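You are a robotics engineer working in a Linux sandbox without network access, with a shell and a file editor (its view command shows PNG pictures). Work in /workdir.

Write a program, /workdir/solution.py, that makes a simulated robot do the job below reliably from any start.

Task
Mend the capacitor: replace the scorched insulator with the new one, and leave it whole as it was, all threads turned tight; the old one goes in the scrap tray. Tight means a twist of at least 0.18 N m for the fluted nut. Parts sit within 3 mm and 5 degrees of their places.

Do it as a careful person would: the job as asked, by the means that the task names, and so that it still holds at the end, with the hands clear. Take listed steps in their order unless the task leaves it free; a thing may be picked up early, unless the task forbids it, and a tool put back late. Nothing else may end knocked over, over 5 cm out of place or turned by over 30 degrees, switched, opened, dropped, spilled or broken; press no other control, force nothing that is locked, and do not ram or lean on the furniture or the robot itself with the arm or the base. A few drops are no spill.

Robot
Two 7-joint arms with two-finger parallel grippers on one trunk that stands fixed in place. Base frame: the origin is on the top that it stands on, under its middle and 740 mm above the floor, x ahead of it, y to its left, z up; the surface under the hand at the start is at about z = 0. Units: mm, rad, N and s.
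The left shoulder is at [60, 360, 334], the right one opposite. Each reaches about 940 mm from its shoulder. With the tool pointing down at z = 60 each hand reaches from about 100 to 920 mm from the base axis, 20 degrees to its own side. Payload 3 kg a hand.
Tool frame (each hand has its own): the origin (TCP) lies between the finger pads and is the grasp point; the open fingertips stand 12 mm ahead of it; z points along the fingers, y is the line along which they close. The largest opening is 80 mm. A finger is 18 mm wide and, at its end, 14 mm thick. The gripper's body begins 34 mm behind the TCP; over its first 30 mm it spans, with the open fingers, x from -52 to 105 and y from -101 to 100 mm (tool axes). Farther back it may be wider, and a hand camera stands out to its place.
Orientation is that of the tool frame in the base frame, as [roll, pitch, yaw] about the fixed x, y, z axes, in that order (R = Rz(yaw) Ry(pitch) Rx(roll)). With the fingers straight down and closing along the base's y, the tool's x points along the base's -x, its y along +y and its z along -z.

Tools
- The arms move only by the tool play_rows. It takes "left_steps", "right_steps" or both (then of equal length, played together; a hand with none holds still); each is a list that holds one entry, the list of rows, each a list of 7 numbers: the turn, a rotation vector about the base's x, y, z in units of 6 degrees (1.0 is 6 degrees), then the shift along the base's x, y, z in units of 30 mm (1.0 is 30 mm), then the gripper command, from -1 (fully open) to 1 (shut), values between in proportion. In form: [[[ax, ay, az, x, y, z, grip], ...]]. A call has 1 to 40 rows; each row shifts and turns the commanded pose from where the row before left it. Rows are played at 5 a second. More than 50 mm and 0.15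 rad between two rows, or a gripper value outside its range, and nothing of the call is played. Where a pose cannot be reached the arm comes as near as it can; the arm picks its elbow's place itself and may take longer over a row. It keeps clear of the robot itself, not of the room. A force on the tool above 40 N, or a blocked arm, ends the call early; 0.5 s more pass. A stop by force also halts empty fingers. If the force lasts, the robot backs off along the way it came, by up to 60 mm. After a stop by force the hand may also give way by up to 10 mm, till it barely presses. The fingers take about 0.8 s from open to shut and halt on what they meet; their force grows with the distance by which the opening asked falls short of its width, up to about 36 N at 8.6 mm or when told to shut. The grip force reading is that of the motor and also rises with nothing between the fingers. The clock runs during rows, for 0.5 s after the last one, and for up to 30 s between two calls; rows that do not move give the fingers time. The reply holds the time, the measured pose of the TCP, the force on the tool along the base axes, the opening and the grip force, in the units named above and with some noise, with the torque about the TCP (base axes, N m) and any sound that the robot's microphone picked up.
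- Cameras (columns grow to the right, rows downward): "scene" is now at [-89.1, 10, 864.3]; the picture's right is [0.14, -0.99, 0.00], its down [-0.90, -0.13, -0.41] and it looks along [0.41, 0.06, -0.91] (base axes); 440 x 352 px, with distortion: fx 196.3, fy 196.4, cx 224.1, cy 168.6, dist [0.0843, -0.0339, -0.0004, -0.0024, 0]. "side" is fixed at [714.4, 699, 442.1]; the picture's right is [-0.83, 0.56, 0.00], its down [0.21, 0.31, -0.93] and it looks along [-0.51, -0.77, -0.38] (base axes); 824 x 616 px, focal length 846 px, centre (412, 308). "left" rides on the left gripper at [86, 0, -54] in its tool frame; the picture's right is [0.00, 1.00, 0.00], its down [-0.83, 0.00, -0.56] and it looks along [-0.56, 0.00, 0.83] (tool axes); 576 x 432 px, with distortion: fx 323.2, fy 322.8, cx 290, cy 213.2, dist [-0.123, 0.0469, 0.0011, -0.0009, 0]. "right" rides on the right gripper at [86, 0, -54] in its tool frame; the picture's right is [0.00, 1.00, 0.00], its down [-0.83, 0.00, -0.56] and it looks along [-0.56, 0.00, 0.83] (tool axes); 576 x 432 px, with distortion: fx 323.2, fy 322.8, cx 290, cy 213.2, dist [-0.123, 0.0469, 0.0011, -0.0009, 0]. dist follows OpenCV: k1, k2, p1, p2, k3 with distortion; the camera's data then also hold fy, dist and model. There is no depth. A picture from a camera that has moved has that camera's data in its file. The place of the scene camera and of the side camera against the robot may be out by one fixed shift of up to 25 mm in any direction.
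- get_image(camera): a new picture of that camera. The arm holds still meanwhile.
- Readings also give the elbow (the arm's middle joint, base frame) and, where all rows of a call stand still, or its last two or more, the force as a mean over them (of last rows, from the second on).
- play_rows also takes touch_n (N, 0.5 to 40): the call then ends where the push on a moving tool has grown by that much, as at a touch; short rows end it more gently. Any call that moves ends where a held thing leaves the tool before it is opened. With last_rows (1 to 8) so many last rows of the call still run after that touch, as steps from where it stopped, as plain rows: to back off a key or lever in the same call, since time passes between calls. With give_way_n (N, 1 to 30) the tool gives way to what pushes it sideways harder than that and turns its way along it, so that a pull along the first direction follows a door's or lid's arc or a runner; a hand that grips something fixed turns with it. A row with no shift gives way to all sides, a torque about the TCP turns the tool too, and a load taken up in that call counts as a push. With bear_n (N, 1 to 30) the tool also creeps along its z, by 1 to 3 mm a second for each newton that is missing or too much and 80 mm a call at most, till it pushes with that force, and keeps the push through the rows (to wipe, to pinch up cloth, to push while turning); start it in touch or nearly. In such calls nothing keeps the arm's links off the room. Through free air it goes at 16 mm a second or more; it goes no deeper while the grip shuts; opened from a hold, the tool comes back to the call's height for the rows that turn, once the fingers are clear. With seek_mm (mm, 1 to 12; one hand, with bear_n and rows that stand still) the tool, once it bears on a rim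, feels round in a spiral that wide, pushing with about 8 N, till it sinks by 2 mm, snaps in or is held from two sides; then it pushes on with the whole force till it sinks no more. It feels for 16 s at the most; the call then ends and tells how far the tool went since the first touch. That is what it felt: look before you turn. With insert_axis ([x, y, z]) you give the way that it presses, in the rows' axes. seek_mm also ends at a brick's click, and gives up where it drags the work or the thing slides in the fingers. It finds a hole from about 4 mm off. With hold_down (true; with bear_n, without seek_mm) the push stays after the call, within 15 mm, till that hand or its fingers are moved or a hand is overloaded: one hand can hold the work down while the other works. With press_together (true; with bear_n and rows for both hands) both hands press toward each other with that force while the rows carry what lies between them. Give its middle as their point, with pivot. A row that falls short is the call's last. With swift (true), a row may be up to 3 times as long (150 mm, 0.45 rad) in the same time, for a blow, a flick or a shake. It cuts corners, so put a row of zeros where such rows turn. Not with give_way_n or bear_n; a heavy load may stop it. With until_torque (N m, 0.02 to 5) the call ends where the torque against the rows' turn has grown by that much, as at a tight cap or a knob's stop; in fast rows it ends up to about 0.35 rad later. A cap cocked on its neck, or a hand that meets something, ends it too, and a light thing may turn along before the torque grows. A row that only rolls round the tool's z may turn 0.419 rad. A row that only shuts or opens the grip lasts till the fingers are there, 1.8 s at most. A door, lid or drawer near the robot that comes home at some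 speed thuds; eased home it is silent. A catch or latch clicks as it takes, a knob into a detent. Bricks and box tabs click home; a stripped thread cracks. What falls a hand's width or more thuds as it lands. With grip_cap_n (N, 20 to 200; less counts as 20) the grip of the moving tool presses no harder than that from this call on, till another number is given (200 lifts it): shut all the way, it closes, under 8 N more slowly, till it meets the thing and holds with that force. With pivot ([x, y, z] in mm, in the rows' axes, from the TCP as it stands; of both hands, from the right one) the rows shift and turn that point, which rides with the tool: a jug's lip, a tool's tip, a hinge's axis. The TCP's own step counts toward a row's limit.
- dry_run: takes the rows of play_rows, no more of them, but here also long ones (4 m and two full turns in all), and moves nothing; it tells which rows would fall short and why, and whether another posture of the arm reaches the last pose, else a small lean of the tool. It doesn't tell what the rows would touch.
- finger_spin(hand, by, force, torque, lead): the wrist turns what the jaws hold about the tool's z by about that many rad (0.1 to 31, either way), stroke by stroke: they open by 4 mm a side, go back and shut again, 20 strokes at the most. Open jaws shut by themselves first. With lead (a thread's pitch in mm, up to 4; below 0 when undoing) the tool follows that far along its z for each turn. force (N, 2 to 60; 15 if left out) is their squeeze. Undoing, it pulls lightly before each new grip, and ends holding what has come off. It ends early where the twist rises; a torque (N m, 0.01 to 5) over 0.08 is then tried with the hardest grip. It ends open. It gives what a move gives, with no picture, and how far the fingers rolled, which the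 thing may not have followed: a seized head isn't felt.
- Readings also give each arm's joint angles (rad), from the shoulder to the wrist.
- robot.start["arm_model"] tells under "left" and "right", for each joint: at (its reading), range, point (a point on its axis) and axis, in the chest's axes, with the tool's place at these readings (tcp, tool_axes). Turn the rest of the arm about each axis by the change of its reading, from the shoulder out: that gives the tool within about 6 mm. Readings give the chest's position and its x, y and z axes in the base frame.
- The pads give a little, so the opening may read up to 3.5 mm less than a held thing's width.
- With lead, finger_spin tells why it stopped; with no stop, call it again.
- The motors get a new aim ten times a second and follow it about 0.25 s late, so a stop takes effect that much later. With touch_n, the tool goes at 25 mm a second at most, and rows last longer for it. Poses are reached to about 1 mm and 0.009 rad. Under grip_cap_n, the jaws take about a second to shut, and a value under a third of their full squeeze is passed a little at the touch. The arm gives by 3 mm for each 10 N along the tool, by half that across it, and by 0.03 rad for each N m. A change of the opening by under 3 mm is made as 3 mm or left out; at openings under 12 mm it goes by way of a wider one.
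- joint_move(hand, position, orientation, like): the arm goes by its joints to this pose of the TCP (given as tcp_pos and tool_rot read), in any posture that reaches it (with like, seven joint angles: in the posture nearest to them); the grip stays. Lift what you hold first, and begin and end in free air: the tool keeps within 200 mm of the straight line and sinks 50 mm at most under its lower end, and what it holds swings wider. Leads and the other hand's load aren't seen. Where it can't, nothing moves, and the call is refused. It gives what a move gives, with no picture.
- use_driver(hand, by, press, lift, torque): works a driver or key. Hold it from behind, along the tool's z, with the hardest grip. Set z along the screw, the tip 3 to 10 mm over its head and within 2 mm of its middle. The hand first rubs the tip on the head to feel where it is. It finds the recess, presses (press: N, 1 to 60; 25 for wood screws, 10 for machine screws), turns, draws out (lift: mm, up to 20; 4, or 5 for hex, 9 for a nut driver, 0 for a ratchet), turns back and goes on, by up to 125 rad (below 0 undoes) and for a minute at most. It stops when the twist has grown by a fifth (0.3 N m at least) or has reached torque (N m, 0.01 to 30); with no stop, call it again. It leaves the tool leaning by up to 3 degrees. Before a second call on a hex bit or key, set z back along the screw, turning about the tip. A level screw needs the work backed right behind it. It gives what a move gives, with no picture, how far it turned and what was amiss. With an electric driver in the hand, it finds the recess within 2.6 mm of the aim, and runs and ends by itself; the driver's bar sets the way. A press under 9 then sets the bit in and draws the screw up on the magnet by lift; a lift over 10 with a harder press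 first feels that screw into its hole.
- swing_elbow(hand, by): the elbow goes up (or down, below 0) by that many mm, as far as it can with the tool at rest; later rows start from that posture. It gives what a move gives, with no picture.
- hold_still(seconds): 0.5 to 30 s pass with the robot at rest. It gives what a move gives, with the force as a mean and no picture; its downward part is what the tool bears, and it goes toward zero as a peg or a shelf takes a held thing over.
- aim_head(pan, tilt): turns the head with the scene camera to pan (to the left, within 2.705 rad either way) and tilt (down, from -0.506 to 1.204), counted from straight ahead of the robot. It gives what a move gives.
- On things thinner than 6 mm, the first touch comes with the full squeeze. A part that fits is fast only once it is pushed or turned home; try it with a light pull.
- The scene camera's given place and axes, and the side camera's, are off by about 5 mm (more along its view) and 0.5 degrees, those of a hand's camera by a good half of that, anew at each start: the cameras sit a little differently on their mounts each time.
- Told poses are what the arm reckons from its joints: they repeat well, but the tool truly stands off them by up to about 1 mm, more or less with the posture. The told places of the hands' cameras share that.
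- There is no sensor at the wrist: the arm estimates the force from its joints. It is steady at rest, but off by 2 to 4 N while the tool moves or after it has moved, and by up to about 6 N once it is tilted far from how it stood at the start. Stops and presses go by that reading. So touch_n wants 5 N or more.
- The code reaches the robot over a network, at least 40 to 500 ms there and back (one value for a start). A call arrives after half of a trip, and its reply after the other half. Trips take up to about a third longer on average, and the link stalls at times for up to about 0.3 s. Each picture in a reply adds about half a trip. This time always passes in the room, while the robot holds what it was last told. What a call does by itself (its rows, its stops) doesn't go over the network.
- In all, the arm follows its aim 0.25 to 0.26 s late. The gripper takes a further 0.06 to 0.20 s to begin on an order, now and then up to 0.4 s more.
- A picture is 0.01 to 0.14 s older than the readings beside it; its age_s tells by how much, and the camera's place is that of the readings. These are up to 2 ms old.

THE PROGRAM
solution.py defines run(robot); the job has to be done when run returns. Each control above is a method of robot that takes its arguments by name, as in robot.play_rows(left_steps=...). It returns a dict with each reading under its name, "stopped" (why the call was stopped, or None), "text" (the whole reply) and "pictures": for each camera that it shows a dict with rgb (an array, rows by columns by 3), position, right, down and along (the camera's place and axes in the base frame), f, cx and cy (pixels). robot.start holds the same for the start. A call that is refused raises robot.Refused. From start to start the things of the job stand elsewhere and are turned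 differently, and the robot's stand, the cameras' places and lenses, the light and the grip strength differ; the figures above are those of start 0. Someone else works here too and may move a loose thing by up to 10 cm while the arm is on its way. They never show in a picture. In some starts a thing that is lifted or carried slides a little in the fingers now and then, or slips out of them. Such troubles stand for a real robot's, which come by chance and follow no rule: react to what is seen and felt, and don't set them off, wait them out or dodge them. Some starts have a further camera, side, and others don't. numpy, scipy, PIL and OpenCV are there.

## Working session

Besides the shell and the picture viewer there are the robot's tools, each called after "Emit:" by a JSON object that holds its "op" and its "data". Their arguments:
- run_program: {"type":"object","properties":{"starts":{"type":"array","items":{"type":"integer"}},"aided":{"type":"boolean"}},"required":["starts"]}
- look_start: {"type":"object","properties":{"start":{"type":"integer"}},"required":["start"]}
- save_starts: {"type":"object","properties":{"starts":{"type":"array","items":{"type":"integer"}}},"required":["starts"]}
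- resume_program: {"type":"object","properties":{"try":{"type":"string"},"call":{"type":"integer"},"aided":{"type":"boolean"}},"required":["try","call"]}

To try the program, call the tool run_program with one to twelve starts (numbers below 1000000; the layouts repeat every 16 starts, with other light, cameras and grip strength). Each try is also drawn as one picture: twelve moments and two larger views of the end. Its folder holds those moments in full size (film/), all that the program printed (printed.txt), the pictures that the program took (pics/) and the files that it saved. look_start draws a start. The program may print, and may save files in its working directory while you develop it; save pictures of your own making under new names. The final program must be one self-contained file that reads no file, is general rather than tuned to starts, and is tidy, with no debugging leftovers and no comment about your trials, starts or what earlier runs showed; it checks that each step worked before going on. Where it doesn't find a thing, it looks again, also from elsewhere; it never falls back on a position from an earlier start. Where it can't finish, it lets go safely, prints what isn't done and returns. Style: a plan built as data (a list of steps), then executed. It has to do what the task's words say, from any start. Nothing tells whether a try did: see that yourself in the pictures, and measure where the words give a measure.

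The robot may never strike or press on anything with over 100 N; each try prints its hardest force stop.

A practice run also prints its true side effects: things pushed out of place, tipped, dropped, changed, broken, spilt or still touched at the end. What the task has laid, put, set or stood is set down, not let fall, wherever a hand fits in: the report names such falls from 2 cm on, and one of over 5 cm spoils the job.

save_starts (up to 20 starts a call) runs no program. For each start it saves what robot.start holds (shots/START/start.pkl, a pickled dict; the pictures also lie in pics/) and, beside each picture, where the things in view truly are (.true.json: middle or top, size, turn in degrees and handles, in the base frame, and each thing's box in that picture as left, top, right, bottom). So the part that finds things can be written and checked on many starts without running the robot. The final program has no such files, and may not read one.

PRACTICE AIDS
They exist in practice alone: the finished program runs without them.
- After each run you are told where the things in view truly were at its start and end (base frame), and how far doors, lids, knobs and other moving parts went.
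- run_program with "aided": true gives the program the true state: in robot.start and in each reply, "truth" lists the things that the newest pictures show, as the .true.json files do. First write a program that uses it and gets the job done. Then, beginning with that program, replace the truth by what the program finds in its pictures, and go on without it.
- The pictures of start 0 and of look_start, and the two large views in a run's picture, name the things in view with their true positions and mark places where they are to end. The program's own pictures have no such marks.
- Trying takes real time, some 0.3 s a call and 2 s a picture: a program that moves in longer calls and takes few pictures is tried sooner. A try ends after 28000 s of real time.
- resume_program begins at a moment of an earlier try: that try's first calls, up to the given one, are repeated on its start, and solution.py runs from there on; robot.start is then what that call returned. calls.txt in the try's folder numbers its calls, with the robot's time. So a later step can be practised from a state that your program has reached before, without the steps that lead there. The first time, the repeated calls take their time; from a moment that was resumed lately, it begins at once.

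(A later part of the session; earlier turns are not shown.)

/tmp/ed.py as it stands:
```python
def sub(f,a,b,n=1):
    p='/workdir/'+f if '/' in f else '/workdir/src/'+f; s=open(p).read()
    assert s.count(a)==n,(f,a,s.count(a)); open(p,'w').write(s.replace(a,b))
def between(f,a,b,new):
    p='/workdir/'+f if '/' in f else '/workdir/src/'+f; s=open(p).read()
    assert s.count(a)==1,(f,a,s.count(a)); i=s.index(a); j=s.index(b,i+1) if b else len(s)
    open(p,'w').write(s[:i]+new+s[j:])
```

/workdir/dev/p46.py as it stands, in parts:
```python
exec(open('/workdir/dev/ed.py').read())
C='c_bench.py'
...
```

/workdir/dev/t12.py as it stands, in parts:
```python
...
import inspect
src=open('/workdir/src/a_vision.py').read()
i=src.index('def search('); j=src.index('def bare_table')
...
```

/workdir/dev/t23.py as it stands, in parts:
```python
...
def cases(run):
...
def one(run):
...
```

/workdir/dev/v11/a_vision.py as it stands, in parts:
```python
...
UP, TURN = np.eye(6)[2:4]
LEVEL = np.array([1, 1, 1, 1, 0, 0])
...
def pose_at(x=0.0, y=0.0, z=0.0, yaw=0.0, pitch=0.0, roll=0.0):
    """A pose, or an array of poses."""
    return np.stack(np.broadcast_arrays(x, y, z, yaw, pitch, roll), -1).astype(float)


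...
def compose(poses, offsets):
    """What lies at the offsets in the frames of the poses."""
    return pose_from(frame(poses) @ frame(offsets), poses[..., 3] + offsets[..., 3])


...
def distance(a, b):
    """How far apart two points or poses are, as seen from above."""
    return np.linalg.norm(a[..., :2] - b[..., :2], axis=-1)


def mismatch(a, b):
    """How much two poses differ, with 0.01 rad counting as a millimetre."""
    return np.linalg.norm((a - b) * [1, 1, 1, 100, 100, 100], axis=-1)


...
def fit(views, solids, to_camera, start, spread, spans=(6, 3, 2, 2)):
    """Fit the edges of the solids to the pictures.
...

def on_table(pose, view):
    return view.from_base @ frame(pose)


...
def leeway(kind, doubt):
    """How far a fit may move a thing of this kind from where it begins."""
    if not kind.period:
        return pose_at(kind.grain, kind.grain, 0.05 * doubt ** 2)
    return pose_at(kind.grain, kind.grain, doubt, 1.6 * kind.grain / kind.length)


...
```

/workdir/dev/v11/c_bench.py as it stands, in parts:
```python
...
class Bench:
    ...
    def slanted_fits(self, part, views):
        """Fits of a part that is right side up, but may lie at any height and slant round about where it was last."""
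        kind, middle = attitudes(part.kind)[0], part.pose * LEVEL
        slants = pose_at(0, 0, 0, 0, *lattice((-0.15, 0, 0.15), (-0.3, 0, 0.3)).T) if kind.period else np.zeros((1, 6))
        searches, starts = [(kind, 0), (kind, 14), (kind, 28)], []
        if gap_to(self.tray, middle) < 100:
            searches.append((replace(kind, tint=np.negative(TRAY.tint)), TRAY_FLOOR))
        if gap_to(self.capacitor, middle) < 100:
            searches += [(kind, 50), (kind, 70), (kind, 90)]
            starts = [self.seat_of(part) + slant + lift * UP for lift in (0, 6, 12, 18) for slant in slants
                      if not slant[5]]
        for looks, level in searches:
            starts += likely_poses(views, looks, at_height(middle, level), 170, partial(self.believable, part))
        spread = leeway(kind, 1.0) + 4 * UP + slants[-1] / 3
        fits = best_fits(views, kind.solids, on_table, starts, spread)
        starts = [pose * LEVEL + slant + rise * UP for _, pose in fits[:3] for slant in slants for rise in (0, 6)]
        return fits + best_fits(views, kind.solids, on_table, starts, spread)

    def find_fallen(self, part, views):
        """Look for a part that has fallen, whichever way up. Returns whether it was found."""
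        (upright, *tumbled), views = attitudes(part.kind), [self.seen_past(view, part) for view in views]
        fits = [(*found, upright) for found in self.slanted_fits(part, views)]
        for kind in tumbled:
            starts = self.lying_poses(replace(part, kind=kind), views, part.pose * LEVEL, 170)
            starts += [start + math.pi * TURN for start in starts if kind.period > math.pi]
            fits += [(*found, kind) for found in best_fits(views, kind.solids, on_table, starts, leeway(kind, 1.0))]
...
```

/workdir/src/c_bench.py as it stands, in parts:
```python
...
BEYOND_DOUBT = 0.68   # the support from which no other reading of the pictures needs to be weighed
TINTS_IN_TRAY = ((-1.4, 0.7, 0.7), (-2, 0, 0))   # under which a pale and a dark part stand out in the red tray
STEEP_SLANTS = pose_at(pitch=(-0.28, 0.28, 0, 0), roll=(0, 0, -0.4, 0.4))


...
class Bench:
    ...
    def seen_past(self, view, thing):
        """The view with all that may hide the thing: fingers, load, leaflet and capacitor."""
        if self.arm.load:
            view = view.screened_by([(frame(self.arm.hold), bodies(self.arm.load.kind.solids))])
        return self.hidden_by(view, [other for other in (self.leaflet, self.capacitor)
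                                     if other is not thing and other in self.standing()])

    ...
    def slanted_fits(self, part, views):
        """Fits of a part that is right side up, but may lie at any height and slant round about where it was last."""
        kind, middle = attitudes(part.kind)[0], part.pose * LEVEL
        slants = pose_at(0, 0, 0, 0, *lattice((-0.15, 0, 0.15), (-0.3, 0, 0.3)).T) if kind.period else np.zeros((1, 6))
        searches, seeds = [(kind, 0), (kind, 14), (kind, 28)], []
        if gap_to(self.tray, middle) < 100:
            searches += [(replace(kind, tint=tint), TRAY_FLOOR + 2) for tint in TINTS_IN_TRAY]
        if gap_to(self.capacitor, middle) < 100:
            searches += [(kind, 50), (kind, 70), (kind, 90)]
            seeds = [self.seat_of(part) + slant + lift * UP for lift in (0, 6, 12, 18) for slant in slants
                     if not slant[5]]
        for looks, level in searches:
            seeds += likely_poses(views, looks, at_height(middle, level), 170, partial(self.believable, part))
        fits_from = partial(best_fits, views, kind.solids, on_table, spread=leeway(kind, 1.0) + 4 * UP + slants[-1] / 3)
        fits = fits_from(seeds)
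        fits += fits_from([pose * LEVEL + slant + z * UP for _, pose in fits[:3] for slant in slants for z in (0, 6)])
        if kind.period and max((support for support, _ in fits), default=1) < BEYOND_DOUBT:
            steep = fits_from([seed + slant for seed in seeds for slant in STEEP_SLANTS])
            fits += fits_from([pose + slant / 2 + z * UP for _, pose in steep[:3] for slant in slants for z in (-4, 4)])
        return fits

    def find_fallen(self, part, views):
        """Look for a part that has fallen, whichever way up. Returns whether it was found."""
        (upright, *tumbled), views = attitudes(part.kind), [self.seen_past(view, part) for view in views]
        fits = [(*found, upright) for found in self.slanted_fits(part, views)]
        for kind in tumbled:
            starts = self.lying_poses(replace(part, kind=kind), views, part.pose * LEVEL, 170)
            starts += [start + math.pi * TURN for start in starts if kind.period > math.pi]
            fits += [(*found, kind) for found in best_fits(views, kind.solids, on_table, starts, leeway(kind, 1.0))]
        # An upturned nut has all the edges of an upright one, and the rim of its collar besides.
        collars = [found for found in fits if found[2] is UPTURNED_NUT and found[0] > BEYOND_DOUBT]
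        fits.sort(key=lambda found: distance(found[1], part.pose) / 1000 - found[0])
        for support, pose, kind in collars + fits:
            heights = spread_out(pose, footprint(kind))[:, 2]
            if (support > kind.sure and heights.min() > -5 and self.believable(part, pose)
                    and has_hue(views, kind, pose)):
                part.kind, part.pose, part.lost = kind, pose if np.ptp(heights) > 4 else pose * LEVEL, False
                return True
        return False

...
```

```bash
cd /workdir; cat dev/t23.py | head -50; cat > dev/t43.py <<'EOF'
exec(open('/workdir/dev/t23.py').read().split("def one(run)")[0])
_bf=best_fits
for run,want in (('044_start67',(294,397)),('044_start70',(491,))):
    for run,n0,job,part,views,t in cases(run):
        if n0 not in want: continue
        views=[job.seen_past(v,part) for v in views]; kind=part.kind; c=np.array(t['centre'],float)
        print(n0,part.name,t['centre'],t['yaw'],t['tilt'],'last',np.round(part.pose,1))
        def best_fits(views,solids,tc,starts,spread):
            near=[s for s in starts if distance(s,c)<25]
            r=_bf(views,solids,tc,starts,spread)
            print('   starts',len(starts),'near',len(near),[np.round(s,2).tolist() for s in near[:3]])
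            print('   ->',[(round(s,2),np.round(p,2).tolist()) for s,p in r[:3]])
            if near:
                rr=sorted((fit(views,solids,tc,s,spread) for s in near),key=lambda r:-r[0])
                print('   near full',[(round(s,2),np.round(p,2).tolist()) for s,p in rr[:2]])
            return r
        globals()['best_fits']=best_fits
        job.slanted_fits(part,views)
        globals()['best_fits']=_bf
EOF
OMP_NUM_THREADS=1 python3 dev/t43.py
```

```text
"""Fits of fallen parts on the recorded track_down pictures."""
exec(open('/workdir/dev/t10.py').read().split("if __name__")[0])
NM={"capacitor":"capacitor chassis","first nut":"fluted nut","second nut":"fluted nut"}
def cases(run):
    log=open(f'/workdir/runs/{run}/log.txt',errors='ignore').read(); L=log.split('\n')
    if 'track_down(' not in log: return
    corr=[float(v) for v in re.search(r'\n *(\d+) .*-> None [\d.]+\[([^\]]*)\].* cam ',log).group(2).split()][-6:]
    calls=load(run); seen=set()
    for i,l in enumerate(L):
        if 'track_down(' not in l: continue
        name=l.split('track_down(')[1][:-1]; n0=int(l.split()[0])
        ns=[n for n in range(n0+1,min(n0+40,len(calls))) if calls[n][0]=='get_image'][:3]
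        job=Job(Fake(calls[0])); job.arm.doubt=1.0; last={}
        for n in range(1,ns[-1]+1):
            if calls[n][0]=='get_image':
                for t in calls[n][2].get('truth') or []:
                    if 'centre' in t: last[t['name']]=t
        T=[t for n in ns for t in calls[n][2].get('truth') or [] if 'centre' in t]
        tp=lambda t,k: pose_at(*t['centre'][:2],t['centre'][2]-k.height/2,math.radians(t['yaw']))
        cap=[x for x in L[:i+14] if 'recognise(capacitor' in x and 'True' in x][-1]
        job.capacitor.pose=pose_at(*[float(v) for v in re.search(r'\[([^\]]*)\]',cap.split('True')[1]).group(1).split()[:4]])
        part=job.things[name]
        for q in job.things.values():
            if q is job.capacitor: continue
            c=[t for t in T+[last.get(NM.get(q.name,q.name))] if t and t['name']==NM.get(q.name,q.name)]
            q.mounted=bool(q.seat) and q is not part and any(np.linalg.norm(tp(t,q.kind)[:3]-job.seat_of(q)[:3])<4 for t in c)
            if c and not q.mounted and q.kind is not NUT: q.pose=tp(c[0],q.kind)
        if job.tray.pose is None: job.tray.pose=pose_at(900,900)
        r=next(c[2] for c in calls[n0:0:-1] if isinstance(c[2],dict) and 'right_tcp_pos' in c[2])
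        part.pose=pose_at(*r['right_tcp_pos']); part.lost=part.fell=True
        c=[t for t in T if t['name']==NM.get(name,name)]
        t=min(c,key=lambda t:np.hypot(*(np.array(t['centre'][:2])-part.pose[:2]))+100*(part.kind is NUT and t['centre'][2]==76)) if c else None
        for q in job.things.values():
            if q.kind is NUT and part.kind is NUT and q is not part and not q.mounted:
                c=[u for u in T if u['name']=='fluted nut' and u['centre']!=t['centre'] and u['centre'][2]<30]
                if c: q.pose=tp(c[0],NUT)
        if (name,str(t and t['centre'])) in seen: continue
        seen.add((name,str(t and t['centre'])))
        yield run,n0,job,part,[mkview(calls,n,corr) for n in ns],t
def one(run):
    o=[]
    for run,n0,job,part,views,t in cases(run):
        t0=time.time(); p=job.fallen_pose(part,views)
        if p is None: o.append('%s %d %s NONE true %s'%(run,n0,part.name,t and (t['centre'],t.get('tilt')))); continue
        part.pose=p; job.note_if_mounted(part); m=frame(p); c=apply(m,[0,0,part.kind.height/2])
        e=c-t['centre'] if t else np.zeros(3); tilt=math.degrees(math.acos(m[2,2])); tt=min(t['tilt'],180-t['tilt']) if t else -1; tilt=min(tilt,180-tilt)
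        bad=np.abs(e).max()>2.2 or abs(tilt-tt)>3
        o.append('%s %d %s z%.0f e%s tilt %.0f/%s %s%s %.0fs'%(run[1:3]+run[9:],n0,part.name[:9],c[2],np.round(e,1),tilt,t and t['tilt'],'M'*part.mounted,' BAD'*int(bad),time.time()-t0) if bad or tt>2 or part.mounted else '.')
    return o
if __name__=='__main__':
294 terminal plate [134.0, 141.0, 26.0] -82.0 24 last [183.9 144.8 173.2   0.    0.    0. ]
   starts 117 near 70 [[128.7, 140.8, 0.0, -1.57, 0.0, 0.0], [128.7, 140.8, 0.0, -1.48, 0.0, 0.0], [128.7, 140.8, 0.0, -1.39, 0.0, 0.0]]
   -> [(0.44, [197.18, 128.02, 30.12, -1.44, 0.01, 0.08]), (0.41, [194.94, 126.53, 29.51, -1.03, -0.03, 0.01]), (0.38, [195.97, 127.67, 28.67, 1.54, -0.0, -0.02])]
   near full [(0.55, [138.82, 141.06, 7.87, -1.41, -0.03, 0.27]), (0.5, [138.69, 141.71, 8.78, -1.46, 0.04, 0.24])]
   starts 54 near 0 []
   -> [(0.52, [197.44, 129.4, 35.24, -1.44, 0.0, 0.31]), (0.51, [197.7, 127.32, 34.98, -1.41, -0.1, 0.32]), (0.46, [197.63, 127.12, 35.32, -1.46, 0.1, 0.34])]
   starts 468 near 280 [[128.7, 140.8, 0.0, -1.57, -0.28, 0.0], [128.7, 140.8, 0.0, -1.57, 0.28, 0.0], [128.7, 140.8, 0.0, -1.57, 0.0, -0.4]]
   -> [(0.42, [196.91, 126.74, 27.72, -1.37, -0.24, 0.09]), (0.41, [195.76, 125.64, 28.19, -1.12, -0.27, 0.07]), (0.39, [197.3, 124.28, 28.92, -1.3, -0.33, 0.06])]
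   near full [(0.46, [138.29, 141.19, 15.14, -1.48, -0.18, 0.08]), (0.45, [138.43, 140.95, 13.25, -1.47, -0.01, 0.39])]
   starts 54 near 0 []
   -> [(0.45, [198.31, 127.47, 25.42, -1.06, -0.17, 0.35]), (0.44, [198.09, 125.26, 31.87, -1.38, -0.21, 0.15]), (0.44, [197.39, 123.86, 27.71, -1.29, -0.37, 0.06])]
397 scorched insulator [311.0, 25.0, 28.0] -87.0 17 last [321.1  -1.  153.6   0.    0.    0. ]
   starts 34 near 9 [[303.1, 23.0, 0.0, 1.52, 0.0, 0.0], [304.3, 47.0, 0.0, 1.52, 0.0, 0.0], [324.7, 24.2, 0.0, -1.35, 0.0, 0.0]]
   -> [(0.43, [209.51, 147.16, 51.46, -1.41, -0.02, 0.04]), (0.43, [247.5, 79.9, -0.99, 0.05, -0.04, -0.04]), (0.37, [303.73, 22.33, 1.65, 1.53, -0.0, 0.02])]
   near full [(0.4, [307.67, 6.9, 15.76, -1.6, -0.01, -0.03]), (0.37, [303.73, 22.33, 1.65, 1.53, -0.0, 0.02])]
   starts 54 near 18 [[303.73, 22.33, 1.65, 1.53, -0.15, -0.3], [303.73, 22.33, 7.65, 1.53, -0.15, -0.3], [303.73, 22.33, 1.65, 1.53, -0.15, 0.0]]
   -> [(0.47, [247.62, 78.31, 5.76, 0.07, -0.02, -0.25]), (0.46, [248.09, 79.86, -0.53, 0.05, -0.09, -0.18]), (0.44, [247.63, 79.39, 2.15, 0.05, -0.04, -0.16])]
   near full [(0.41, [303.85, 20.97, 2.32, 1.54, 0.03, 0.03]), (0.4, [304.39, 21.41, 3.83, 1.54, 0.02, 0.01])]
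   starts 136 near 36 [[303.1, 23.0, 0.0, 1.52, -0.28, 0.0], [303.1, 23.0, 0.0, 1.52, 0.28, 0.0], [303.1, 23.0, 0.0, 1.52, 0.0, -0.4]]
   -> [(0.41, [309.47, 57.35, 15.42, -1.52, -0.3, -0.02]), (0.35, [204.13, 145.4, 41.77, -1.39, -0.17, 0.07]), (0.32, [208.81, 147.45, 45.75, -1.43, 0.28, 0.07])]
   near full [(0.43, [311.25, 33.54, 24.13, -1.53, -0.27, -0.01]), (0.34, [311.13, 16.11, 28.76, -1.5, -0.27, -0.01])]
   starts 54 near 0 []
   -> [(0.46, [200.68, 149.07, 40.79, -1.38, -0.15, -0.04]), (0.45, [200.91, 147.05, 32.27, -1.34, -0.19, 0.21]), (0.41, [309.46, 57.39, 15.41, -1.52, -0.3, -0.02])]
491 clamp bridge [450.0, -1.0, 14.0] -67.0 180 last [473.5   9.  184.3   0.    0.    0. ]
   starts 6 near 3 [[437.5, -7.8, 6.0, -0.84, 0.0, 0.0], [451.9, -11.4, 6.0, -1.18, 0.0, 0.0], [439.9, 21.0, 6.0, -1.21, 0.0, 0.0]]
   -> [(0.4, [453.86, -11.37, 8.71, -1.17, 0.0, 0.01]), (0.34, [456.36, -47.79, 5.78, -1.35, 0.02, -0.13]), (0.34, [441.3, 17.91, 8.72, -1.17, 0.0, 0.0])]
   near full [(0.4, [453.86, -11.37, 8.71, -1.17, 0.0, 0.01]), (0.34, [441.3, 17.91, 8.72, -1.17, 0.0, 0.0])]
   starts 54 near 36 [[453.86, -11.37, 8.71, -1.17, -0.15, -0.3], [453.86, -11.37, 14.71, -1.17, -0.15, -0.3], [453.86, -11.37, 8.71, -1.17, -0.15, 0.0]]
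   -> [(0.42, [453.92, -11.52, 8.7, -1.17, 0.0, 0.01]), (0.41, [453.8, -11.48, 8.63, -1.17, 0.0, -0.0]), (0.37, [454.57, -8.54, 13.97, -1.18, 0.13, 0.13])]
   near full [(0.43, [454.0, -11.49, 8.73, -1.17, 0.0, 0.01]), (0.42, [453.92, -11.52, 8.7, -1.17, 0.0, 0.01])]
   starts 24 near 12 [[437.5, -7.8, 6.0, -0.84, -0.28, 0.0], [437.5, -7.8, 6.0, -0.84, 0.28, 0.0], [437.5, -7.8, 6.0, -0.84, 0.0, -0.4]]
   -> [(0.38, [453.59, -11.13, 8.61, -1.17, 0.0, -0.01]), (0.34, [457.52, -47.41, 6.75, -1.36, 0.03, -0.37]), (0.32, [438.09, -8.49, 7.97, -0.83, -0.02, 0.34])]
   near full [(0.38, [453.59, -11.13, 8.61, -1.17, 0.0, -0.01]), (0.32, [439.82, 24.57, 2.21, -1.2, -0.08, -0.1])]
   starts 54 near 36 [[453.59, -11.13, 4.61, -1.17, -0.07, -0.16], [453.59, -11.13, 12.61, -1.17, -0.07, -0.16], [453.59, -11.13, 4.61, -1.17, -0.07, -0.01]]
   -> [(0.41, [453.88, -11.4, 8.71, -1.17, 0.0, 0.01]), (0.41, [453.86, -11.38, 8.7, -1.17, 0.0, 0.01]), (0.41, [453.83, -11.4, 8.69, -1.17, 0.0, 0.0])]
   near full [(0.42, [453.95, -11.5, 8.7, -1.17, 0.0, 0.01]), (0.42, [453.97, -11.53, 8.73, -1.17, 0.0, 0.01])]
```

```bash
cd /workdir; cat > /tmp/e1.py <<'EOF'
exec(open('/workdir/dev/ed.py').read())
sub('src/c_bench.py','''STEEP_SLANTS = pose_at(pitch=(-0.28, 0.28, 0, 0), roll=(0, 0, -0.4, 0.4))
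''','')
sub('src/c_bench.py','''        fits_from = partial(best_fits, views, kind.solids, on_table, spread=leeway(kind, 1.0) + 4 * UP + slants[-1] / 3)
        fits = fits_from(seeds)
        fits += fits_from([pose * LEVEL + slant + z * UP for _, pose in fits[:3] for slant in slants for z in (0, 6)])
        if kind.period and max((support for support, _ in fits), default=1) < BEYOND_DOUBT:
            steep = fits_from([seed + slant for seed in seeds for slant in STEEP_SLANTS])
            fits += fits_from([pose + slant / 2 + z * UP for _, pose in steep[:3] for slant in slants for z in (-4, 4)])
        return fits
''','''        spread = leeway(kind, 1.0) + 4 * UP + slants[-1] / 3
        fits = best_fits(views, kind.solids, on_table, seeds, spread)
        starts = [pose * LEVEL + slant + rise * UP for _, pose in fits[:3] for slant in slants for rise in (0, 6)]
        fits += best_fits(views, kind.solids, on_table, starts, spread)
        while seeds and kind.period and max(support for support, _ in fits) < BEYOND_DOUBT:
            near = [seed for seed in seeds if mismatch(seed * (1, 1, 1, 0, 0, 0), seeds[0] * (1, 1, 1, 0, 0, 0)) < 12]
            seeds = [seed for seed in seeds if not any(seed is other for other in near)]
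            support, pose = nudged_fit(views, kind.solids, near, spread)
            if support > BEYOND_DOUBT:
                fits.append((support, pose))
        return fits
''')
sub('src/a_vision.py','''def on_table(pose, view):''','''def nudged_fit(views, solids, starts, spread):
    """The best fit of a thing on the table, nudged on every way for as long as that makes it better."""
    nudges = np.diag((10, 10, 7, 0.12, 0.15, 0.25))
    nudges = np.vstack([nudges, -nudges, pose_at((-20, 20)), pose_at(0, 0, 10, 0, (-0.3, 0.3))])
    support, (better, pose) = 0, best_fits(views, solids, on_table, starts, spread)[0]
    while better > support + 0.02:
        support, best = better, pose
        better, pose = best_fits(views, solids, on_table, compose(best, nudges), spread)[0]
    return max((support, best), (better, pose), key=lambda found: found[0])


def on_table(pose, view):''')
EOF
python3 /tmp/e1.py; sed -n 1,108p src/a_vision.py; python3 build.py; OMP_NUM_THREADS=1 python3 dev/t41.py 044_start67 044_start70
```

```text
import copy
import math
import re
from contextlib import contextmanager
from dataclasses import dataclass, replace
from functools import partial
from itertools import islice

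import cv2
import numpy as np
from scipy.spatial.transform import Rotation

# ---------------------------------------------------------------- poses and frames
# Lengths are mm, angles rad. A pose is (x, y, z, yaw, pitch, roll), and its frame a 4 x 4 matrix.
# The "hand frame" is the tool frame turned so that z points up and the hand camera looks along +x.

UP, TURN = np.eye(6)[2:4]
LEVEL = np.array([1, 1, 1, 1, 0, 0])
FLIP = np.diag([-1.0, 1.0, -1.0, 1.0])


def pose_at(x=0.0, y=0.0, z=0.0, yaw=0.0, pitch=0.0, roll=0.0):
    """A pose, or an array of poses."""
    return np.stack(np.broadcast_arrays(x, y, z, yaw, pitch, roll), -1).astype(float)


def at_height(pose, z):
    return pose + (z - pose[2]) * UP


def frame(poses):
    x, y, z, *angles = np.moveaxis(poses, -1, 0)
    (cy, cp, cr), (sy, sp, sr), nil = np.cos(angles), np.sin(angles), 0 * x
    return np.moveaxis(np.array([[cy * cp, cy * sp * sr - sy * cr, cy * sp * cr + sy * sr, x],
                                 [sy * cp, sy * sp * sr + cy * cr, sy * sp * cr - cy * sr, y],
                                 [-sp, cp * sr, cp * cr, z], [nil, nil, nil, nil + 1]]), (0, 1), (-2, -1))


def pose_from(m, near_yaw=0.0):
    """The pose of a frame, with the yaw wound as near to near_yaw as whole turns allow."""
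    yaw = near_yaw + wrap(np.arctan2(m[..., 1, 0], m[..., 0, 0]) - near_yaw)
    return pose_at(*np.moveaxis(m[..., :3, 3], -1, 0), yaw,
                   -np.arcsin(m[..., 2, 0]), np.arctan2(m[..., 2, 1], m[..., 2, 2]))


def compose(poses, offsets):
    """What lies at the offsets in the frames of the poses."""
    return pose_from(frame(poses) @ frame(offsets), poses[..., 3] + offsets[..., 3])


def relative(pose, others):
    """The offsets at which the other poses lie in the frame of the pose."""
    return pose_from(inverse(frame(pose)) @ frame(others), others[..., 3] - pose[3])


def apply(m, points):
    return np.asarray(points, float) @ m[:3, :3].T + m[:3, 3]


def spread_out(poses, points):
    """For each of the poses, where points (xy or xyz) lie that are given in its frame."""
    m, n = frame(poses), points.shape[1]
    return points @ m[..., :n, :n].swapaxes(-1, -2) + m[..., None, :n, 3]


def inverse(m):
    return np.linalg.inv(m)


def distance(a, b):
    """How far apart two points or poses are, as seen from above."""
    return np.linalg.norm(a[..., :2] - b[..., :2], axis=-1)


def mismatch(a, b):
    """How much two poses differ, with 0.01 rad counting as a millimetre."""
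    return np.linalg.norm((a - b) * [1, 1, 1, 100, 100, 100], axis=-1)


def lattice(*axes):
    return np.stack(np.meshgrid(*axes, indexing="ij"), -1).reshape(-1, len(axes)).astype(float)


def ticks(low, high, step):
    return np.linspace(low, high, math.ceil((high - low) / step) + 1)


def heading(angle):
    return np.array([np.cos(angle), np.sin(angle)])


def wrap(angle, period=2 * math.pi):
    return (angle + period / 2) % period - period / 2


def hand_frame(reading, side):
    return frame(pose_at(*reading[side + "_tcp_pos"], *reading[side + "_tool_rot"][::-1])) @ FLIP


def camera_frame(picture):
    m = np.eye(4)
    m[:3] = np.column_stack([picture[key] for key in ("right", "down", "along", "position")])
    m[:3, :3] = Rotation.from_matrix(m[:3, :3]).as_matrix()
    return m


# ---------------------------------------------------------------- solids

2081 lines

6 good of 6 mean 8.9s max 13.5s
```

```bash
cd /workdir; cat > /tmp/e1.py <<'EOF'
exec(open('/workdir/dev/ed.py').read())
between('src/c_bench.py','''        while seeds and kind.period and max(''','''    def find_fallen''','''        if kind.period and all(support < BEYOND_DOUBT for support, _ in fits):
            for _, starts in groupby(seeds, key=lambda seed: tuple(seed[:3])):
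                support, pose = nudged_fit(views, kind.solids, list(starts), spread)
                if support > BEYOND_DOUBT:
                    fits.append((support, pose))
        return fits

''')
sub('src/a_vision.py','from itertools import islice','from itertools import groupby, islice')
between('src/a_vision.py','def nudged_fit','def on_table','''def nudged_fit(views, solids, starts, spread):
    """The best fit of a thing on the table, nudged every way for as long as that makes it better."""
    nudges = np.diag((10, 10, 7, 0.12, 0.15, 0.25))
    nudges = np.vstack([nudges, -nudges, pose_at(x=(-20, 20)), pose_at(z=10, pitch=(-0.3, 0.3))])
    best = best_fits(views, solids, on_table, starts, spread)[0]
    while True:
        found = best_fits(views, solids, on_table, compose(best[1], nudges), spread)[0]
        if found[0] < best[0] + 0.01:
            return best
        best = found


''')
EOF
cat dev/ed.py; python3 /tmp/e1.py; grep -n "def slanted_fits" -A 28 src/c_bench.py; grep -n "def nudged_fit" -A 16 src/a_vision.py; python3 build.py; OMP_NUM_THREADS=1 timeout 570 python3 dev/t41.py
```

```text
def sub(f,a,b,n=1):
    p='/workdir/'+f if '/' in f else '/workdir/src/'+f; s=open(p).read()
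    assert s.count(a)==n,(f,a,s.count(a)); open(p,'w').write(s.replace(a,b))
def between(f,a,b,new):
    p='/workdir/'+f if '/' in f else '/workdir/src/'+f; s=open(p).read()
    assert s.count(a)==1,(f,a,s.count(a)); i=s.index(a); j=s.index(b,i+1) if b else len(s)
    open(p,'w').write(s[:i]+new+s[j:])
309:    def slanted_fits(self, part, views):
310-        """Fits of a part that is right side up, but may lie at any height and slant round about where it was last."""
311-        kind, middle = attitudes(part.kind)[0], part.pose * LEVEL
312-        slants = pose_at(0, 0, 0, 0, *lattice((-0.15, 0, 0.15), (-0.3, 0, 0.3)).T) if kind.period else np.zeros((1, 6))
313-        searches, seeds = [(kind, 0), (kind, 14), (kind, 28)], []
314-        if gap_to(self.tray, middle) < 100:
315-            searches += [(replace(kind, tint=tint), TRAY_FLOOR + 2) for tint in TINTS_IN_TRAY]
316-        if gap_to(self.capacitor, middle) < 100:
317-            searches += [(kind, 50), (kind, 70), (kind, 90)]
318-            seeds = [self.seat_of(part) + slant + lift * UP for lift in (0, 6, 12, 18) for slant in slants
319-                     if not slant[5]]
320-        for looks, level in searches:
321-            seeds += likely_poses(views, looks, at_height(middle, level), 170, partial(self.believable, part))
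322-        spread = leeway(kind, 1.0) + 4 * UP + slants[-1] / 3
323-        fits = best_fits(views, kind.solids, on_table, seeds, spread)
324-        starts = [pose * LEVEL + slant + rise * UP for _, pose in fits[:3] for slant in slants for rise in (0, 6)]
325-        fits += best_fits(views, kind.solids, on_table, starts, spread)
326-        if kind.period and all(support < BEYOND_DOUBT for support, _ in fits):
327-            for _, starts in groupby(seeds, key=lambda seed: tuple(seed[:3])):
328-                support, pose = nudged_fit(views, kind.solids, list(starts), spread)
329-                if support > BEYOND_DOUBT:
330-                    fits.append((support, pose))
331-        return fits
332-
333-    def find_fallen(self, part, views):
334-        """Look for a part that has fallen, whichever way up. Returns whether it was found."""
335-        (upright, *tumbled), views = attitudes(part.kind), [self.seen_past(view, part) for view in views]
336-        fits = [(*found, upright) for found in self.slanted_fits(part, views)]
337-        for kind in tumbled:
412:def nudged_fit(views, solids, starts, spread):
413-    """The best fit of a thing on the table, nudged every way for as long as that makes it better."""
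414-    nudges = np.diag((10, 10, 7, 0.12, 0.15, 0.25))
415-    nudges = np.vstack([nudges, -nudges, pose_at(x=(-20, 20)), pose_at(z=10, pitch=(-0.3, 0.3))])
416-    best = best_fits(views, solids, on_table, starts, spread)[0]
417-    while True:
418-        found = best_fits(views, solids, on_table, compose(best[1], nudges), spread)[0]
419-        if found[0] < best[0] + 0.01:
420-            return best
421-        best = found
422-
423-
424-def on_table(pose, view):
425-    return view.from_base @ frame(pose)
426-
427-
428-def in_hand(pose, view):
2081 lines
29_41 313 NONE scorched insulator e[-53.5  11.6 149.8] tilt 0 true z27.0 t102 sup 0.00
120 good of 121 mean 5.6s max 29.1s
```

```bash
cd /workdir; OMP_NUM_THREADS=1 timeout 570 python3 dev/mock.py 2>&1 | tail -20
```

```text
0 ok calls 529 rows 2244 minclear 22 cpu 19
1 ok calls 530 rows 2227 minclear 21 cpu 19
2 ok calls 529 rows 2183 minclear 4 cpu 19
3 ok calls 566 rows 2429 minclear 13 cpu 21
4 ok calls 531 rows 2247 minclear 16 cpu 19
5 ok calls 528 rows 2296 minclear 16 cpu 18
6 ok calls 569 rows 2377 minclear -16 cpu 23
7 ok calls 567 rows 2321 minclear 19 cpu 21
8 ok calls 555 rows 2316 minclear 17 cpu 21
9 ok calls 550 rows 2272 minclear 13 cpu 21
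10 ok calls 567 rows 2331 minclear 4 cpu 24
11 ok calls 548 rows 2306 minclear 10 cpu 21
12 ok calls 567 rows 2348 minclear 8 cpu 24
13 ok calls 530 rows 2259 minclear 24 cpu 20
14 ok calls 549 rows 2290 minclear 11 cpu 21
15 ok calls 569 rows 2349 minclear 1 cpu 23
```

```bash
cd /workdir; cat src/d_handling.py
```

```text
# ---------------------------------------------------------------- handling

LEANS = (0.0, -0.2, 0.25, 0.5, -0.45)   # how the hand may lean about the line along which its jaws close
LEAN_LIMITS = (-0.55, 0.85)              # beyond which its body meets the table before the fingers do
LOWEST_OVER_STUD = STUD_TOP - 32         # for the TCP, where the gripper's body is over a stud


class Handling(Bench):
    """Picking parts up, setting them down and turning nuts."""

    # picking up

    def overhangs(self, thing):
        """Whether the fingers can reach down past the thing's underside."""
        return self.resting_pose(thing)[2] > BASE_TOP and not thing.fell

    def grasps(self, thing):
        """The places at which the hand could take the thing, and how awkward each is."""
        kind, grip, pose = thing.kind, thing.kind.grip, self.resting_pose(thing)
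        free = bool(thing.seat) and not thing.mounted
        play = grip.play or 5 * (free and kind is NUT)
        slide, lean = lattice(ticks(-play, play, 5), LEANS if free else [0]).T
        height = grip.height - grip.spare * self.overhangs(thing) + tip_depth(lean) - tip_depth(0)
        ways = wound_ways(pose, math.pi if grip.play else 0.05)
        places = compose(ways[:, None], pose_at(slide, 0, height, 0, lean)).reshape(-1, 6)
        costs = np.tile((3 if grip.play else 20) * np.abs(slide) + 60 * (lean != 0) + 200 * np.abs(lean), len(ways))
        costs += 25 * np.abs(np.sin(places[:, 3] - pose[3])) * bool(kind.period)
        tipped = places[:, 4] + kind.tipping[0] * np.cos((places[:, 3] - pose[3]) * bool(kind.period))
        costs[(tipped < LEAN_LIMITS[0]) | (tipped > LEAN_LIMITS[1])] = np.inf
        costs += TOO_AWKWARD * self.doubtful(spread_out(places, fingertips(grip.opening))).any(-1)
        points = np.vstack([hand_underside(grip.opening), fingertips(grip.width - 10)])
        costs += 5 * self.doubtful(spread_out(places, points[points[:, 2] > 30]), UNKNOWN_HEIGHT).sum(-1)
        own = (thing, self.capacitor) if thing.mounted else (thing,)
        return places, costs + self.awkwardness(places, points, own)

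    def home_in(self, thing, grasp):
        """Come down over the grasp, correcting it from pictures. Returns it, or None if the thing has moved."""
        arm, offset = self.arm, relative(self.resting_pose(thing), grasp)
        self.come_clear()
        arm.set_jaws(thing.kind.grip.opening)
        self.travel(grasp + 95 * UP)
        for above in (95, 40):
            if arm.goal[2] > grasp[2] + above + 1:
                with self.trying(grasp):
                    arm.follow(at_height(grasp, arm.goal[2]))
                    if arm.feel(grasp[2] + above) and arm.feel(grasp[2] + above, pace=2):
                        raise Setback(f"the hand met something above the {thing.name}")
            if not self.sight(self.capacitor if thing.mounted else thing, arm.look()):
                return None
            grasp = compose(self.resting_pose(thing), offset)
        return grasp

    def approach(self, thing, grasps=None):
        """Bring the open fingers round the thing."""
        arm, grasps = self.arm, grasps or self.grasps
        for _ in range(5):
            if not np.isfinite(grasps(thing)[1]).any():
                self.hunt(self.capacitor if thing.mounted else thing)
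            grasp = self.home_in(thing, self.choose(*grasps(thing), f"grip the {thing.name}"))
            if grasp is None:
                continue
            with self.trying(grasp):
                arm.settle(grasp + 40 * UP)
                arm.feel(grasp[2] + 6)
                for _ in range(2):
                    if not arm.feel(grasp[2], pace=2) or arm.goal[2] < grasp[2] + 2:
                        return
                raise Setback(f"the fingers met something on their way round the {thing.name}")
        raise Setback(f"the {thing.name} was not where the pictures had shown it")

    def slides(self, part):
        """Poses to which nothing bars a part from sliding, and how awkward it is to get it there and take it."""
        pose, heights = part.pose, self.heights(2, [part])
        underside = spread_out(pose, footprint(part.kind, -3))
        for angle in pose[3] + np.arange(12) * math.pi / 6:
            shifts = pose_at(*np.outer(heading(angle), np.arange(5, 205, 5)))
            swept = underside + shifts[:, None, :3]
            under = cell_values(heights, swept).max(1)
            toil = np.cumsum(1 + 20 * self.doubtful(swept).mean(1))
            for k in np.flatnonzero(np.maximum.accumulate(under) < underside[:, 2].max() + 6)[3::4]:
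                there = pose + shifts[k] if under[k] > 0 else at_height(pose * LEVEL + shifts[k], 0.0)
                cost = self.grasps(replace(part, pose=there))[1].min()
                yield there, cost + toil[k]
                if cost < 20:
                    break

    def drag_to(self, part, there):
        """The least awkward drag of the part to there by the shut fingers: its cost, and where it begins and ends."""
        kind, reach = part.kind, max(part.kind.length / 2 - 14, 0)
        spots = [x for x in ticks(-reach, reach, 18) if kind is not TERMINAL_PLATE or abs(x) > 30]
        x, yaw, lean = lattice(spots, np.arange(-8, 9) * math.pi / 8, LEANS[:4]).T
        tops = pose_at(x, 0, 6 if kind is TERMINAL_PLATE else kind.height)
        hands = pose_at(0, 0, tip_depth(lean), yaw + self.arm.azimuth(part.pose), lean)
        stages = np.linspace(*(compose(pose, tops) * [1, 1, 1, 0, 0, 0] + hands for pose in (part.pose, there)), 5)
        costs = np.max([self.awkwardness(places, hand_underside(0), [part]) for places in stages], 0)
        costs += 0.5 * np.abs(x) + 100 * np.abs(lean) + 4 * np.abs(yaw)
        return costs.min(), *stages[[0, -1], costs.argmin()]

    def best_drag(self, part):
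        """Where to begin and end a drag that makes the part easier to take; None if there is no call or no way."""
        present, options = self.grasps(part)[1].min(), []
        if present < TOO_AWKWARD or part.mounted or spread_out(part.pose, footprint(part.kind))[:, 2].min() > 18:
            return None
        for there, cost in self.slides(part):
            if cost < present:
                toil, start, end = self.drag_to(part, there)
                options.append((cost + toil / 2, start, end))
        for cost, start, end in sorted(options, key=lambda option: option[0])[:8]:
            if cost < present and self.route(start + 30 * UP, start, end) is not None:
                return start, end
        return None

    def drag(self, part, start, end):
        """Drag the part along with the shut fingers on its top, and see where it has got to."""
        arm = self.arm
        self.come_clear()
        arm.set_jaws(0.0)
        self.travel(start + 30 * UP)
        part.lost = part.fell = True
        with self.trying(start):
            arm.settle(start + 25 * UP)
            if abs(arm.touch_down(start[2])) > 5:
                raise Setback(f"the fingers did not come down on the {part.name}")
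            arm.drag(at_height(end - start, 0.0))
        part.pose = part.pose + pose_at(*(arm.goal - start)[:2])
        self.come_clear()
        arm.set_jaws(80.0)
        self.track_down(part)

    def pick(self, part):
        arm = self.arm
        for _ in range(4):
            ends = self.best_drag(part)
            if ends is None:
                break
            self.drag(part, *ends)
        self.approach(part)
        if part.kind.grip.spare and not self.overhangs(part):
            arm.touch_down(arm.goal[2])
            arm.ease_off()
        arm.shut_on(part)
        self.lift_off(part)

    def lift_off(self, part):
        """Lift the gripped part clear of the studs or of what it lay on."""
        arm, was_mounted, low = self.arm, part.mounted, self.arm.goal[2]
        part.pose = self.resting_pose(part)
        arm.take_up(part)
        if was_mounted and part.tilt:
            arm.play(paced([arm.goal, arm.places_for(compose(arm.goal, arm.hold) * LEVEL)], 2, 0.02))
        part.tilt = 0.0
        clear = low + (self.capacitor.pose[2] + STUD_TOP + 10 - part.pose[2] if was_mounted else 25)
        if arm.feel(clear, pace=4, force=12):
            arm.feel(arm.goal[2] - 3, pace=2)
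            if arm.feel(clear, pace=2, force=14):
                arm.feel(low, pace=2)
                arm.let_go()
                part.mounted = was_mounted
                raise Setback(f"the {part.name} would not come away")
        part.lift = 0.0

    def sits_well(self):
        """Whether the load is held right side up, level, by its middle and deep enough."""
        kind, clear = self.arm.load.kind, self.check_hold(self.arm.look())
        x, _, z, _, pitch, roll = self.arm.hold
        return (clear and abs(x) < (36 if kind.grip.play else 4) and max(abs(pitch), abs(roll)) < 0.07
                and max(2 - kind.height, -24) < z + tip_depth(0) < 14 and not any(kind.tipping))

    def fetch(self, part):
        """Get the part into the hand, level and by its middle, if need be by setting it down and taking it anew."""
        for _ in range(6):
            lay_aslant = abs(self.pose_of(part)[5]) > 0.1 and part.fell
            if not self.arm.load:
                self.pick(part)
            if self.sits_well() and not lay_aslant:
                return
            on_rim = (part.kind is NEW_INSULATOR and self.rim_places()[1].min() < 100
                      and self.set_down(self.aim_at(self.tray, self.rim_places, aside=0.0), TRAY.height))
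            if not on_rim:
                self.lay_aside(part)
        raise Setback(f"the {part.name} would not sit well in the fingers")

    # setting down

    def berths(self, part):
        """The poses on bare table at which the hand can lay and take the part, and how awkward each is."""
        def jaws(kind):
            return Box(22, kind.grip.opening + 28, 0, 1)

        kind, free = part.kind, self.bare & np.isinf(self.heights(6, [part]))
        for other in self.things.values():
            if other is not part and other.berth is not None:
                free &= np.isinf(relief(other.berth, other.kind, [*other.kind.solids, jaws(other.kind)], 4))
        room = cv2.distanceTransform(free.astype(np.uint8), cv2.DIST_L2, 5) * 4
        x, y = CELLS[::3, ::3][room[::3, ::3] > kind.width / 2 + 6].T
        yaws = self.arm.azimuth(pose_at(x, y)) + np.arange(-4, 12)[:, None] * math.pi / 8
        poses = pose_at(x, y, 0, yaws).reshape(-1, 6)
        needed = np.vstack([footprint(kind), lattice((-11, 11), np.array([-0.5, 0.5]) * jaws(kind).width, [0])])
        elbow_room = cell_values(room, spread_out(poses, needed)).min(-1)
        poses, elbow_room = poses[elbow_room > 5], elbow_room[elbow_room > 5]
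        clearance = self.arm.clearance(poses + kind.grip.height * UP, rise=110)
        costs = (0.15 * distance(poses, self.capacitor.pose) + 3 * np.abs(poses[:, 3] - self.work_yaw)
                 + 2 * np.maximum(24 - elbow_room, 0) + 0.6 * np.maximum(80 - clearance, 0)
                 + 0.6 * np.maximum(150 - gap_to(self.leaflet, poses), 0))
        likely = np.concatenate([costs.argsort()[:1500], costs.argsort()[1500::13]])
        poses, costs = poses[likely], costs[likely]
        return poses, costs + self.awkwardness(poses + kind.grip.height * UP, hand_underside(kind.grip.opening), [part])

    def set_down(self, place, level, rise=1.8, gap=14.0):
        """Lower the load at the place onto the level, and let go. Returns False if it met something else."""
        arm, part = self.arm, self.arm.load
        self.travel(place + 30 * UP)
        self.check_hold(arm.look())
        with self.trying(place):
            if arm.touch_down(arm.lowered_to(level, place)[2]) > 5:
                return False
        arm.ease_off(rise)
        arm.let_go(gap)
        part.pose[2] = level
        part.lost = part.fell = any(part.kind.tipping)
        self.rise(arm.goal[2] + 40)
        return True

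    def lay_aside(self, part):
        """Set the held part down on bare table, where the hand can take it again. One that has tumbled is tipped."""
        arm = self.arm
        for _ in range(4):
            poses, costs = self.berths(part)
            turn = pose_at(0, 0, 0, math.pi * round(arm.hold[3] / math.pi), *part.kind.tipping)
            places, points = arm.lowered_to(0.0, arm.places_for(poses + turn)), arm.underside()
            costs += 5 * self.doubtful(spread_out(places, points[points[:, 2] > 30]), UNKNOWN_HEIGHT).sum(-1)
            place = self.choose(places, costs + self.awkwardness(places, points), f"lay the {part.name} aside")
            if self.set_down(place, 0.0):
                if part.lost:
                    self.track_down(part)
                part.berth = part.pose
                return
            self.bare &= distance(CELLS, place) > part.kind.length / 2 + 30
        raise Setback(f"the {part.name} met something wherever it was to be laid")

    def aim_at(self, thing, options, aside=105.0):
        """Choose among the places that options() offers at the thing, after a look at it past the load."""
        purpose = f"bring the {self.arm.load.name} to the {thing.name}"
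        for _ in range(4):
            if not np.isfinite(options()[1]).any():
                self.hunt(thing)
            if self.sight(thing, self.look_at(thing.pose, 150, self.choose(*options(), purpose)[3], aside=aside)):
                return self.choose(*options(), purpose)
        raise Setback(f"the {thing.name} was not where the pictures had shown it")

    def tray_places(self):
        """The places at which the hand could lay its load into the tray, and how awkward each is."""
        arm, ways, slides = self.arm, wound_ways(self.tray.pose, math.pi), ticks(-22, 22, 4)
        places = arm.lowered_to(TRAY_FLOOR, arm.places_for(compose(ways[:, None], pose_at(slides)).reshape(-1, 6)))
        return places, np.tile(np.abs(slides), len(ways)) + self.awkwardness(places, arm.underside(), [self.tray])

    def rim_places(self):
        """Likewise for laying a thin plate across the tray, where the fingers get a deeper grip than on the table."""
        arm, ways = self.arm, wound_ways(self.tray.pose + math.pi / 2 * TURN, math.pi)
        across, along = lattice(ticks(-18, 18, 6), ticks(-48, 48, 12)).T
        poses = compose(ways[:, None], pose_at(across, along, TRAY.height)).reshape(-1, 6)
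        places = arm.places_for(poses + math.pi * round(arm.hold[3] / math.pi) * TURN)
        costs = np.tile(np.abs(across) + 0.2 * np.abs(along), len(ways)) + self.awkwardness(places, arm.underside())
        return places, costs + self.awkwardness(poses + 4 * UP, hand_underside(80))

    def seat_places(self):
        """The places at which the hand could seat its load, and how awkward each is."""
        arm, period = self.arm, self.arm.load.kind.period
        seats = wound_ways(self.seat_of(arm.load), period or 0.05)
        places, reversed_ = arm.places_for(seats), np.abs(wrap(seats[:, 3] - self.capacitor.pose[3])) * bool(period)
        return places, 12 * reversed_ + self.awkwardness(places, arm.underside(), [self.capacitor], rise=60)

    def lower_onto_studs(self, part):
        """Thread the held part onto the studs and lower it as far as it goes."""
        arm, is_nut = self.arm, part.kind is NUT
        turn = compose(self.aim_at(self.capacitor, self.seat_places), arm.hold)[3] - self.capacitor.pose[3]

        def over_seat(height):
            return arm.places_for(self.seat_of(part) + height * UP + turn * TURN)

        studs = STUD_TOP - part.seat[1]
        self.travel(over_seat(studs + 15))
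        view = arm.look()
        if not self.check_hold(view):
            raise Setback(f"the {part.name} has shifted in the fingers")
        if is_nut and not self.sight(self.capacitor, view):
            raise Setback("the capacitor has moved")
        arm.settle(over_seat(studs + 7))
        if arm.bear_down(over_seat(studs - 8)[2]) and arm.place[2] > over_seat(studs - 5)[2]:
            arm.seek()
        if arm.place[2] > over_seat(studs - 5)[2]:
            raise Setback(f"the {part.name} did not find the studs")
        rest = over_seat((THREAD_LENGTH + 1) * is_nut)[2]
        if abs(arm.hold[0]) > 18 and rest < LOWEST_OVER_STUD:
            rest = LOWEST_OVER_STUD
            arm.bear_down(rest)
        else:
            arm.touch_down(rest)
        if arm.place[2] > rest + 4:
            raise Setback(f"the {part.name} stuck {arm.place[2] - rest:.0f} mm above its seat")
        if is_nut and arm.place[2] < rest - 4:
            self.come_clear()
            self.lay_aside(part)
            part.kind = UPTURNED_NUT
            raise Setback(f"the {part.name} slid past its thread, as it would upside down")

    # nuts

    def sweeps(self, nut, chassis=None, margin=0.0):
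        """The unbroken runs of places through which the hand can roll on the nut."""
        places = wound_ways(self.seat_of(nut, chassis) + NUT.grip.height * UP, 0.05)
        able = self.arm.clearance(places, rise=10) > margin
        able &= self.floor(places, hand_underside(NUT.grip.opening), 10, [self.capacitor]) < places[:, 2]
        return [places[first:last] for first, last in np.flatnonzero(np.diff([0, *able, 0])).reshape(-1, 2)]

    def turning_grasps(self, nut):
        """Like the grasps, but the more awkward the less the hand can roll from there."""
        places, costs = self.grasps(nut)
        span = np.zeros(len(places))
        for run in self.sweeps(nut):
            span[(places[:, 3] > run[0, 3] - 0.01) & (places[:, 3] < run[-1, 3] + 0.01)] = np.ptp(run[:, 3])
        return places, costs + 100 / (span + 0.1)

    def stroke_range(self, nut):
        """With the fingers round the nut: the least and the most yaw that the hand can roll to."""
        arm, ends = self.arm, []
        run = min(self.sweeps(nut), key=lambda run: np.abs(run[:, 3] - arm.goal[3]).min(), default=[arm.goal])
        for end in (run[0][3], run[-1][3]):
            way = np.linspace(arm.goal, pose_at(*arm.goal[:3], end), 38)
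            ends.append(way[max(arm.rows_in_reach(way) - 1, 0), 3])
        spare = 0.1 + 0.05 * (ends[1] - ends[0]) * min(1 + self.setbacks, 4)
        low, high = ends[0] + spare, ends[1] - spare
        if high - low < 0.4:
            raise Setback(f"the hand has no room to turn the {nut.name}")
        return low, min(high, low + 4.4)

    def measure_lift(self, nut):
        """With the open fingers round the nut: see how far above its seat it stands."""
        view, capacitor = self.arm.look(), self.capacitor
        support, pose = fit([view], self.shape(capacitor), on_table, capacitor.pose, pose_at(2, 2, 0.5, 0.02))
        if support < 0.35 or distance(pose, capacitor.pose) > 5:
            raise Setback("the capacitor has moved")
        capacitor.pose = pose
        self.pinpoint_studs([view])
        seat = self.seat_of(nut)
        view = view.screened_by([(inverse(view.hand) @ frame(seat), [Peg(2.9, 0, STUD_TOP - nut.seat[1])])])
        starts = [seat + lift * UP for lift in (nut.lift, 0, 2, 4, 6, 8)]
        support, pose = best_fits([view], NUT.solids, on_table, starts, pose_at(0.05, 0.05, 2))[0]
        if support < 0.35:
            self.miss(nut)
        nut.lift = float(np.clip(pose[2] - seat[2], 0, THREAD_LENGTH + 1))

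    def reach_round(self, nut, yaw):
        """Roll the open fingers about the nut to the yaw, and centre them on it."""
        self.arm.roll(yaw)
        self.arm.settle(pose_at(*self.pose_of(nut)[:3], yaw) + NUT.grip.height * UP, within=0.8)

    def stroke(self, nut, start, end, press=0.0):
        """Grip the nut at the yaw start and turn it to end, following its thread."""
        arm = self.arm
        self.reach_round(nut, start)
        arm.shut_on(nut)
        lift = float(np.clip(nut.lift + (end - start) * PITCH / (2 * math.pi), 0, THREAD_LENGTH + 0.5))
        if press:
            arm.play([arm.goal - press * UP])
        arm.roll(end, np.clip(lift - nut.lift, -0.2 * abs(end - start), 0.2 * abs(end - start)))
        nut.lift = lift

    def unscrew(self, nut):
        """Turn the nut off its stud and lift it away."""
        arm = self.arm
        self.approach(nut, self.turning_grasps)
        low, high = self.stroke_range(nut)
        self.measure_lift(nut)
        unseen = 0.0
        for _ in range(math.ceil(20 * math.pi / (high - low))):
            self.stroke(nut, low, high)
            if nut.lift > THREAD_LENGTH - 1:
                place, z = arm.goal, arm.place[2]
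                if not arm.feel(place[2] + 6, pace=1, force=6.5) and arm.place[2] > z + 4:
                    nut.lift += arm.place[2] - z
                    return self.lift_off(nut)
                arm.play(paced([arm.goal, place], 2, 1))
            arm.set_jaws(NUT.grip.opening - 2)
            unseen += high - low
            if unseen > 8:
                unseen = 0.0
                self.measure_lift(nut)
        raise Setback(f"the {nut.name} did not come off its stud")

    def run_down(self, nut, low, high):
        """With the fingers round the nut: turn it down its thread till it is nearly home."""
        for _ in range(12):
            self.measure_lift(nut)
            if nut.lift < 0.8:
                return
            turn = min((nut.lift - 0.4) / PITCH * 2 * math.pi, 2 * 4.4)
            strokes = math.ceil(turn / (high - low) - 0.01)
            for _ in range(strokes):
                self.stroke(nut, high, high - turn / strokes, press=1.0 if nut.lift > THREAD_LENGTH - 1.5 else 0.0)
                self.arm.set_jaws(NUT.grip.opening - 2)
        raise Setback(f"the {nut.name} did not run down its thread")
```

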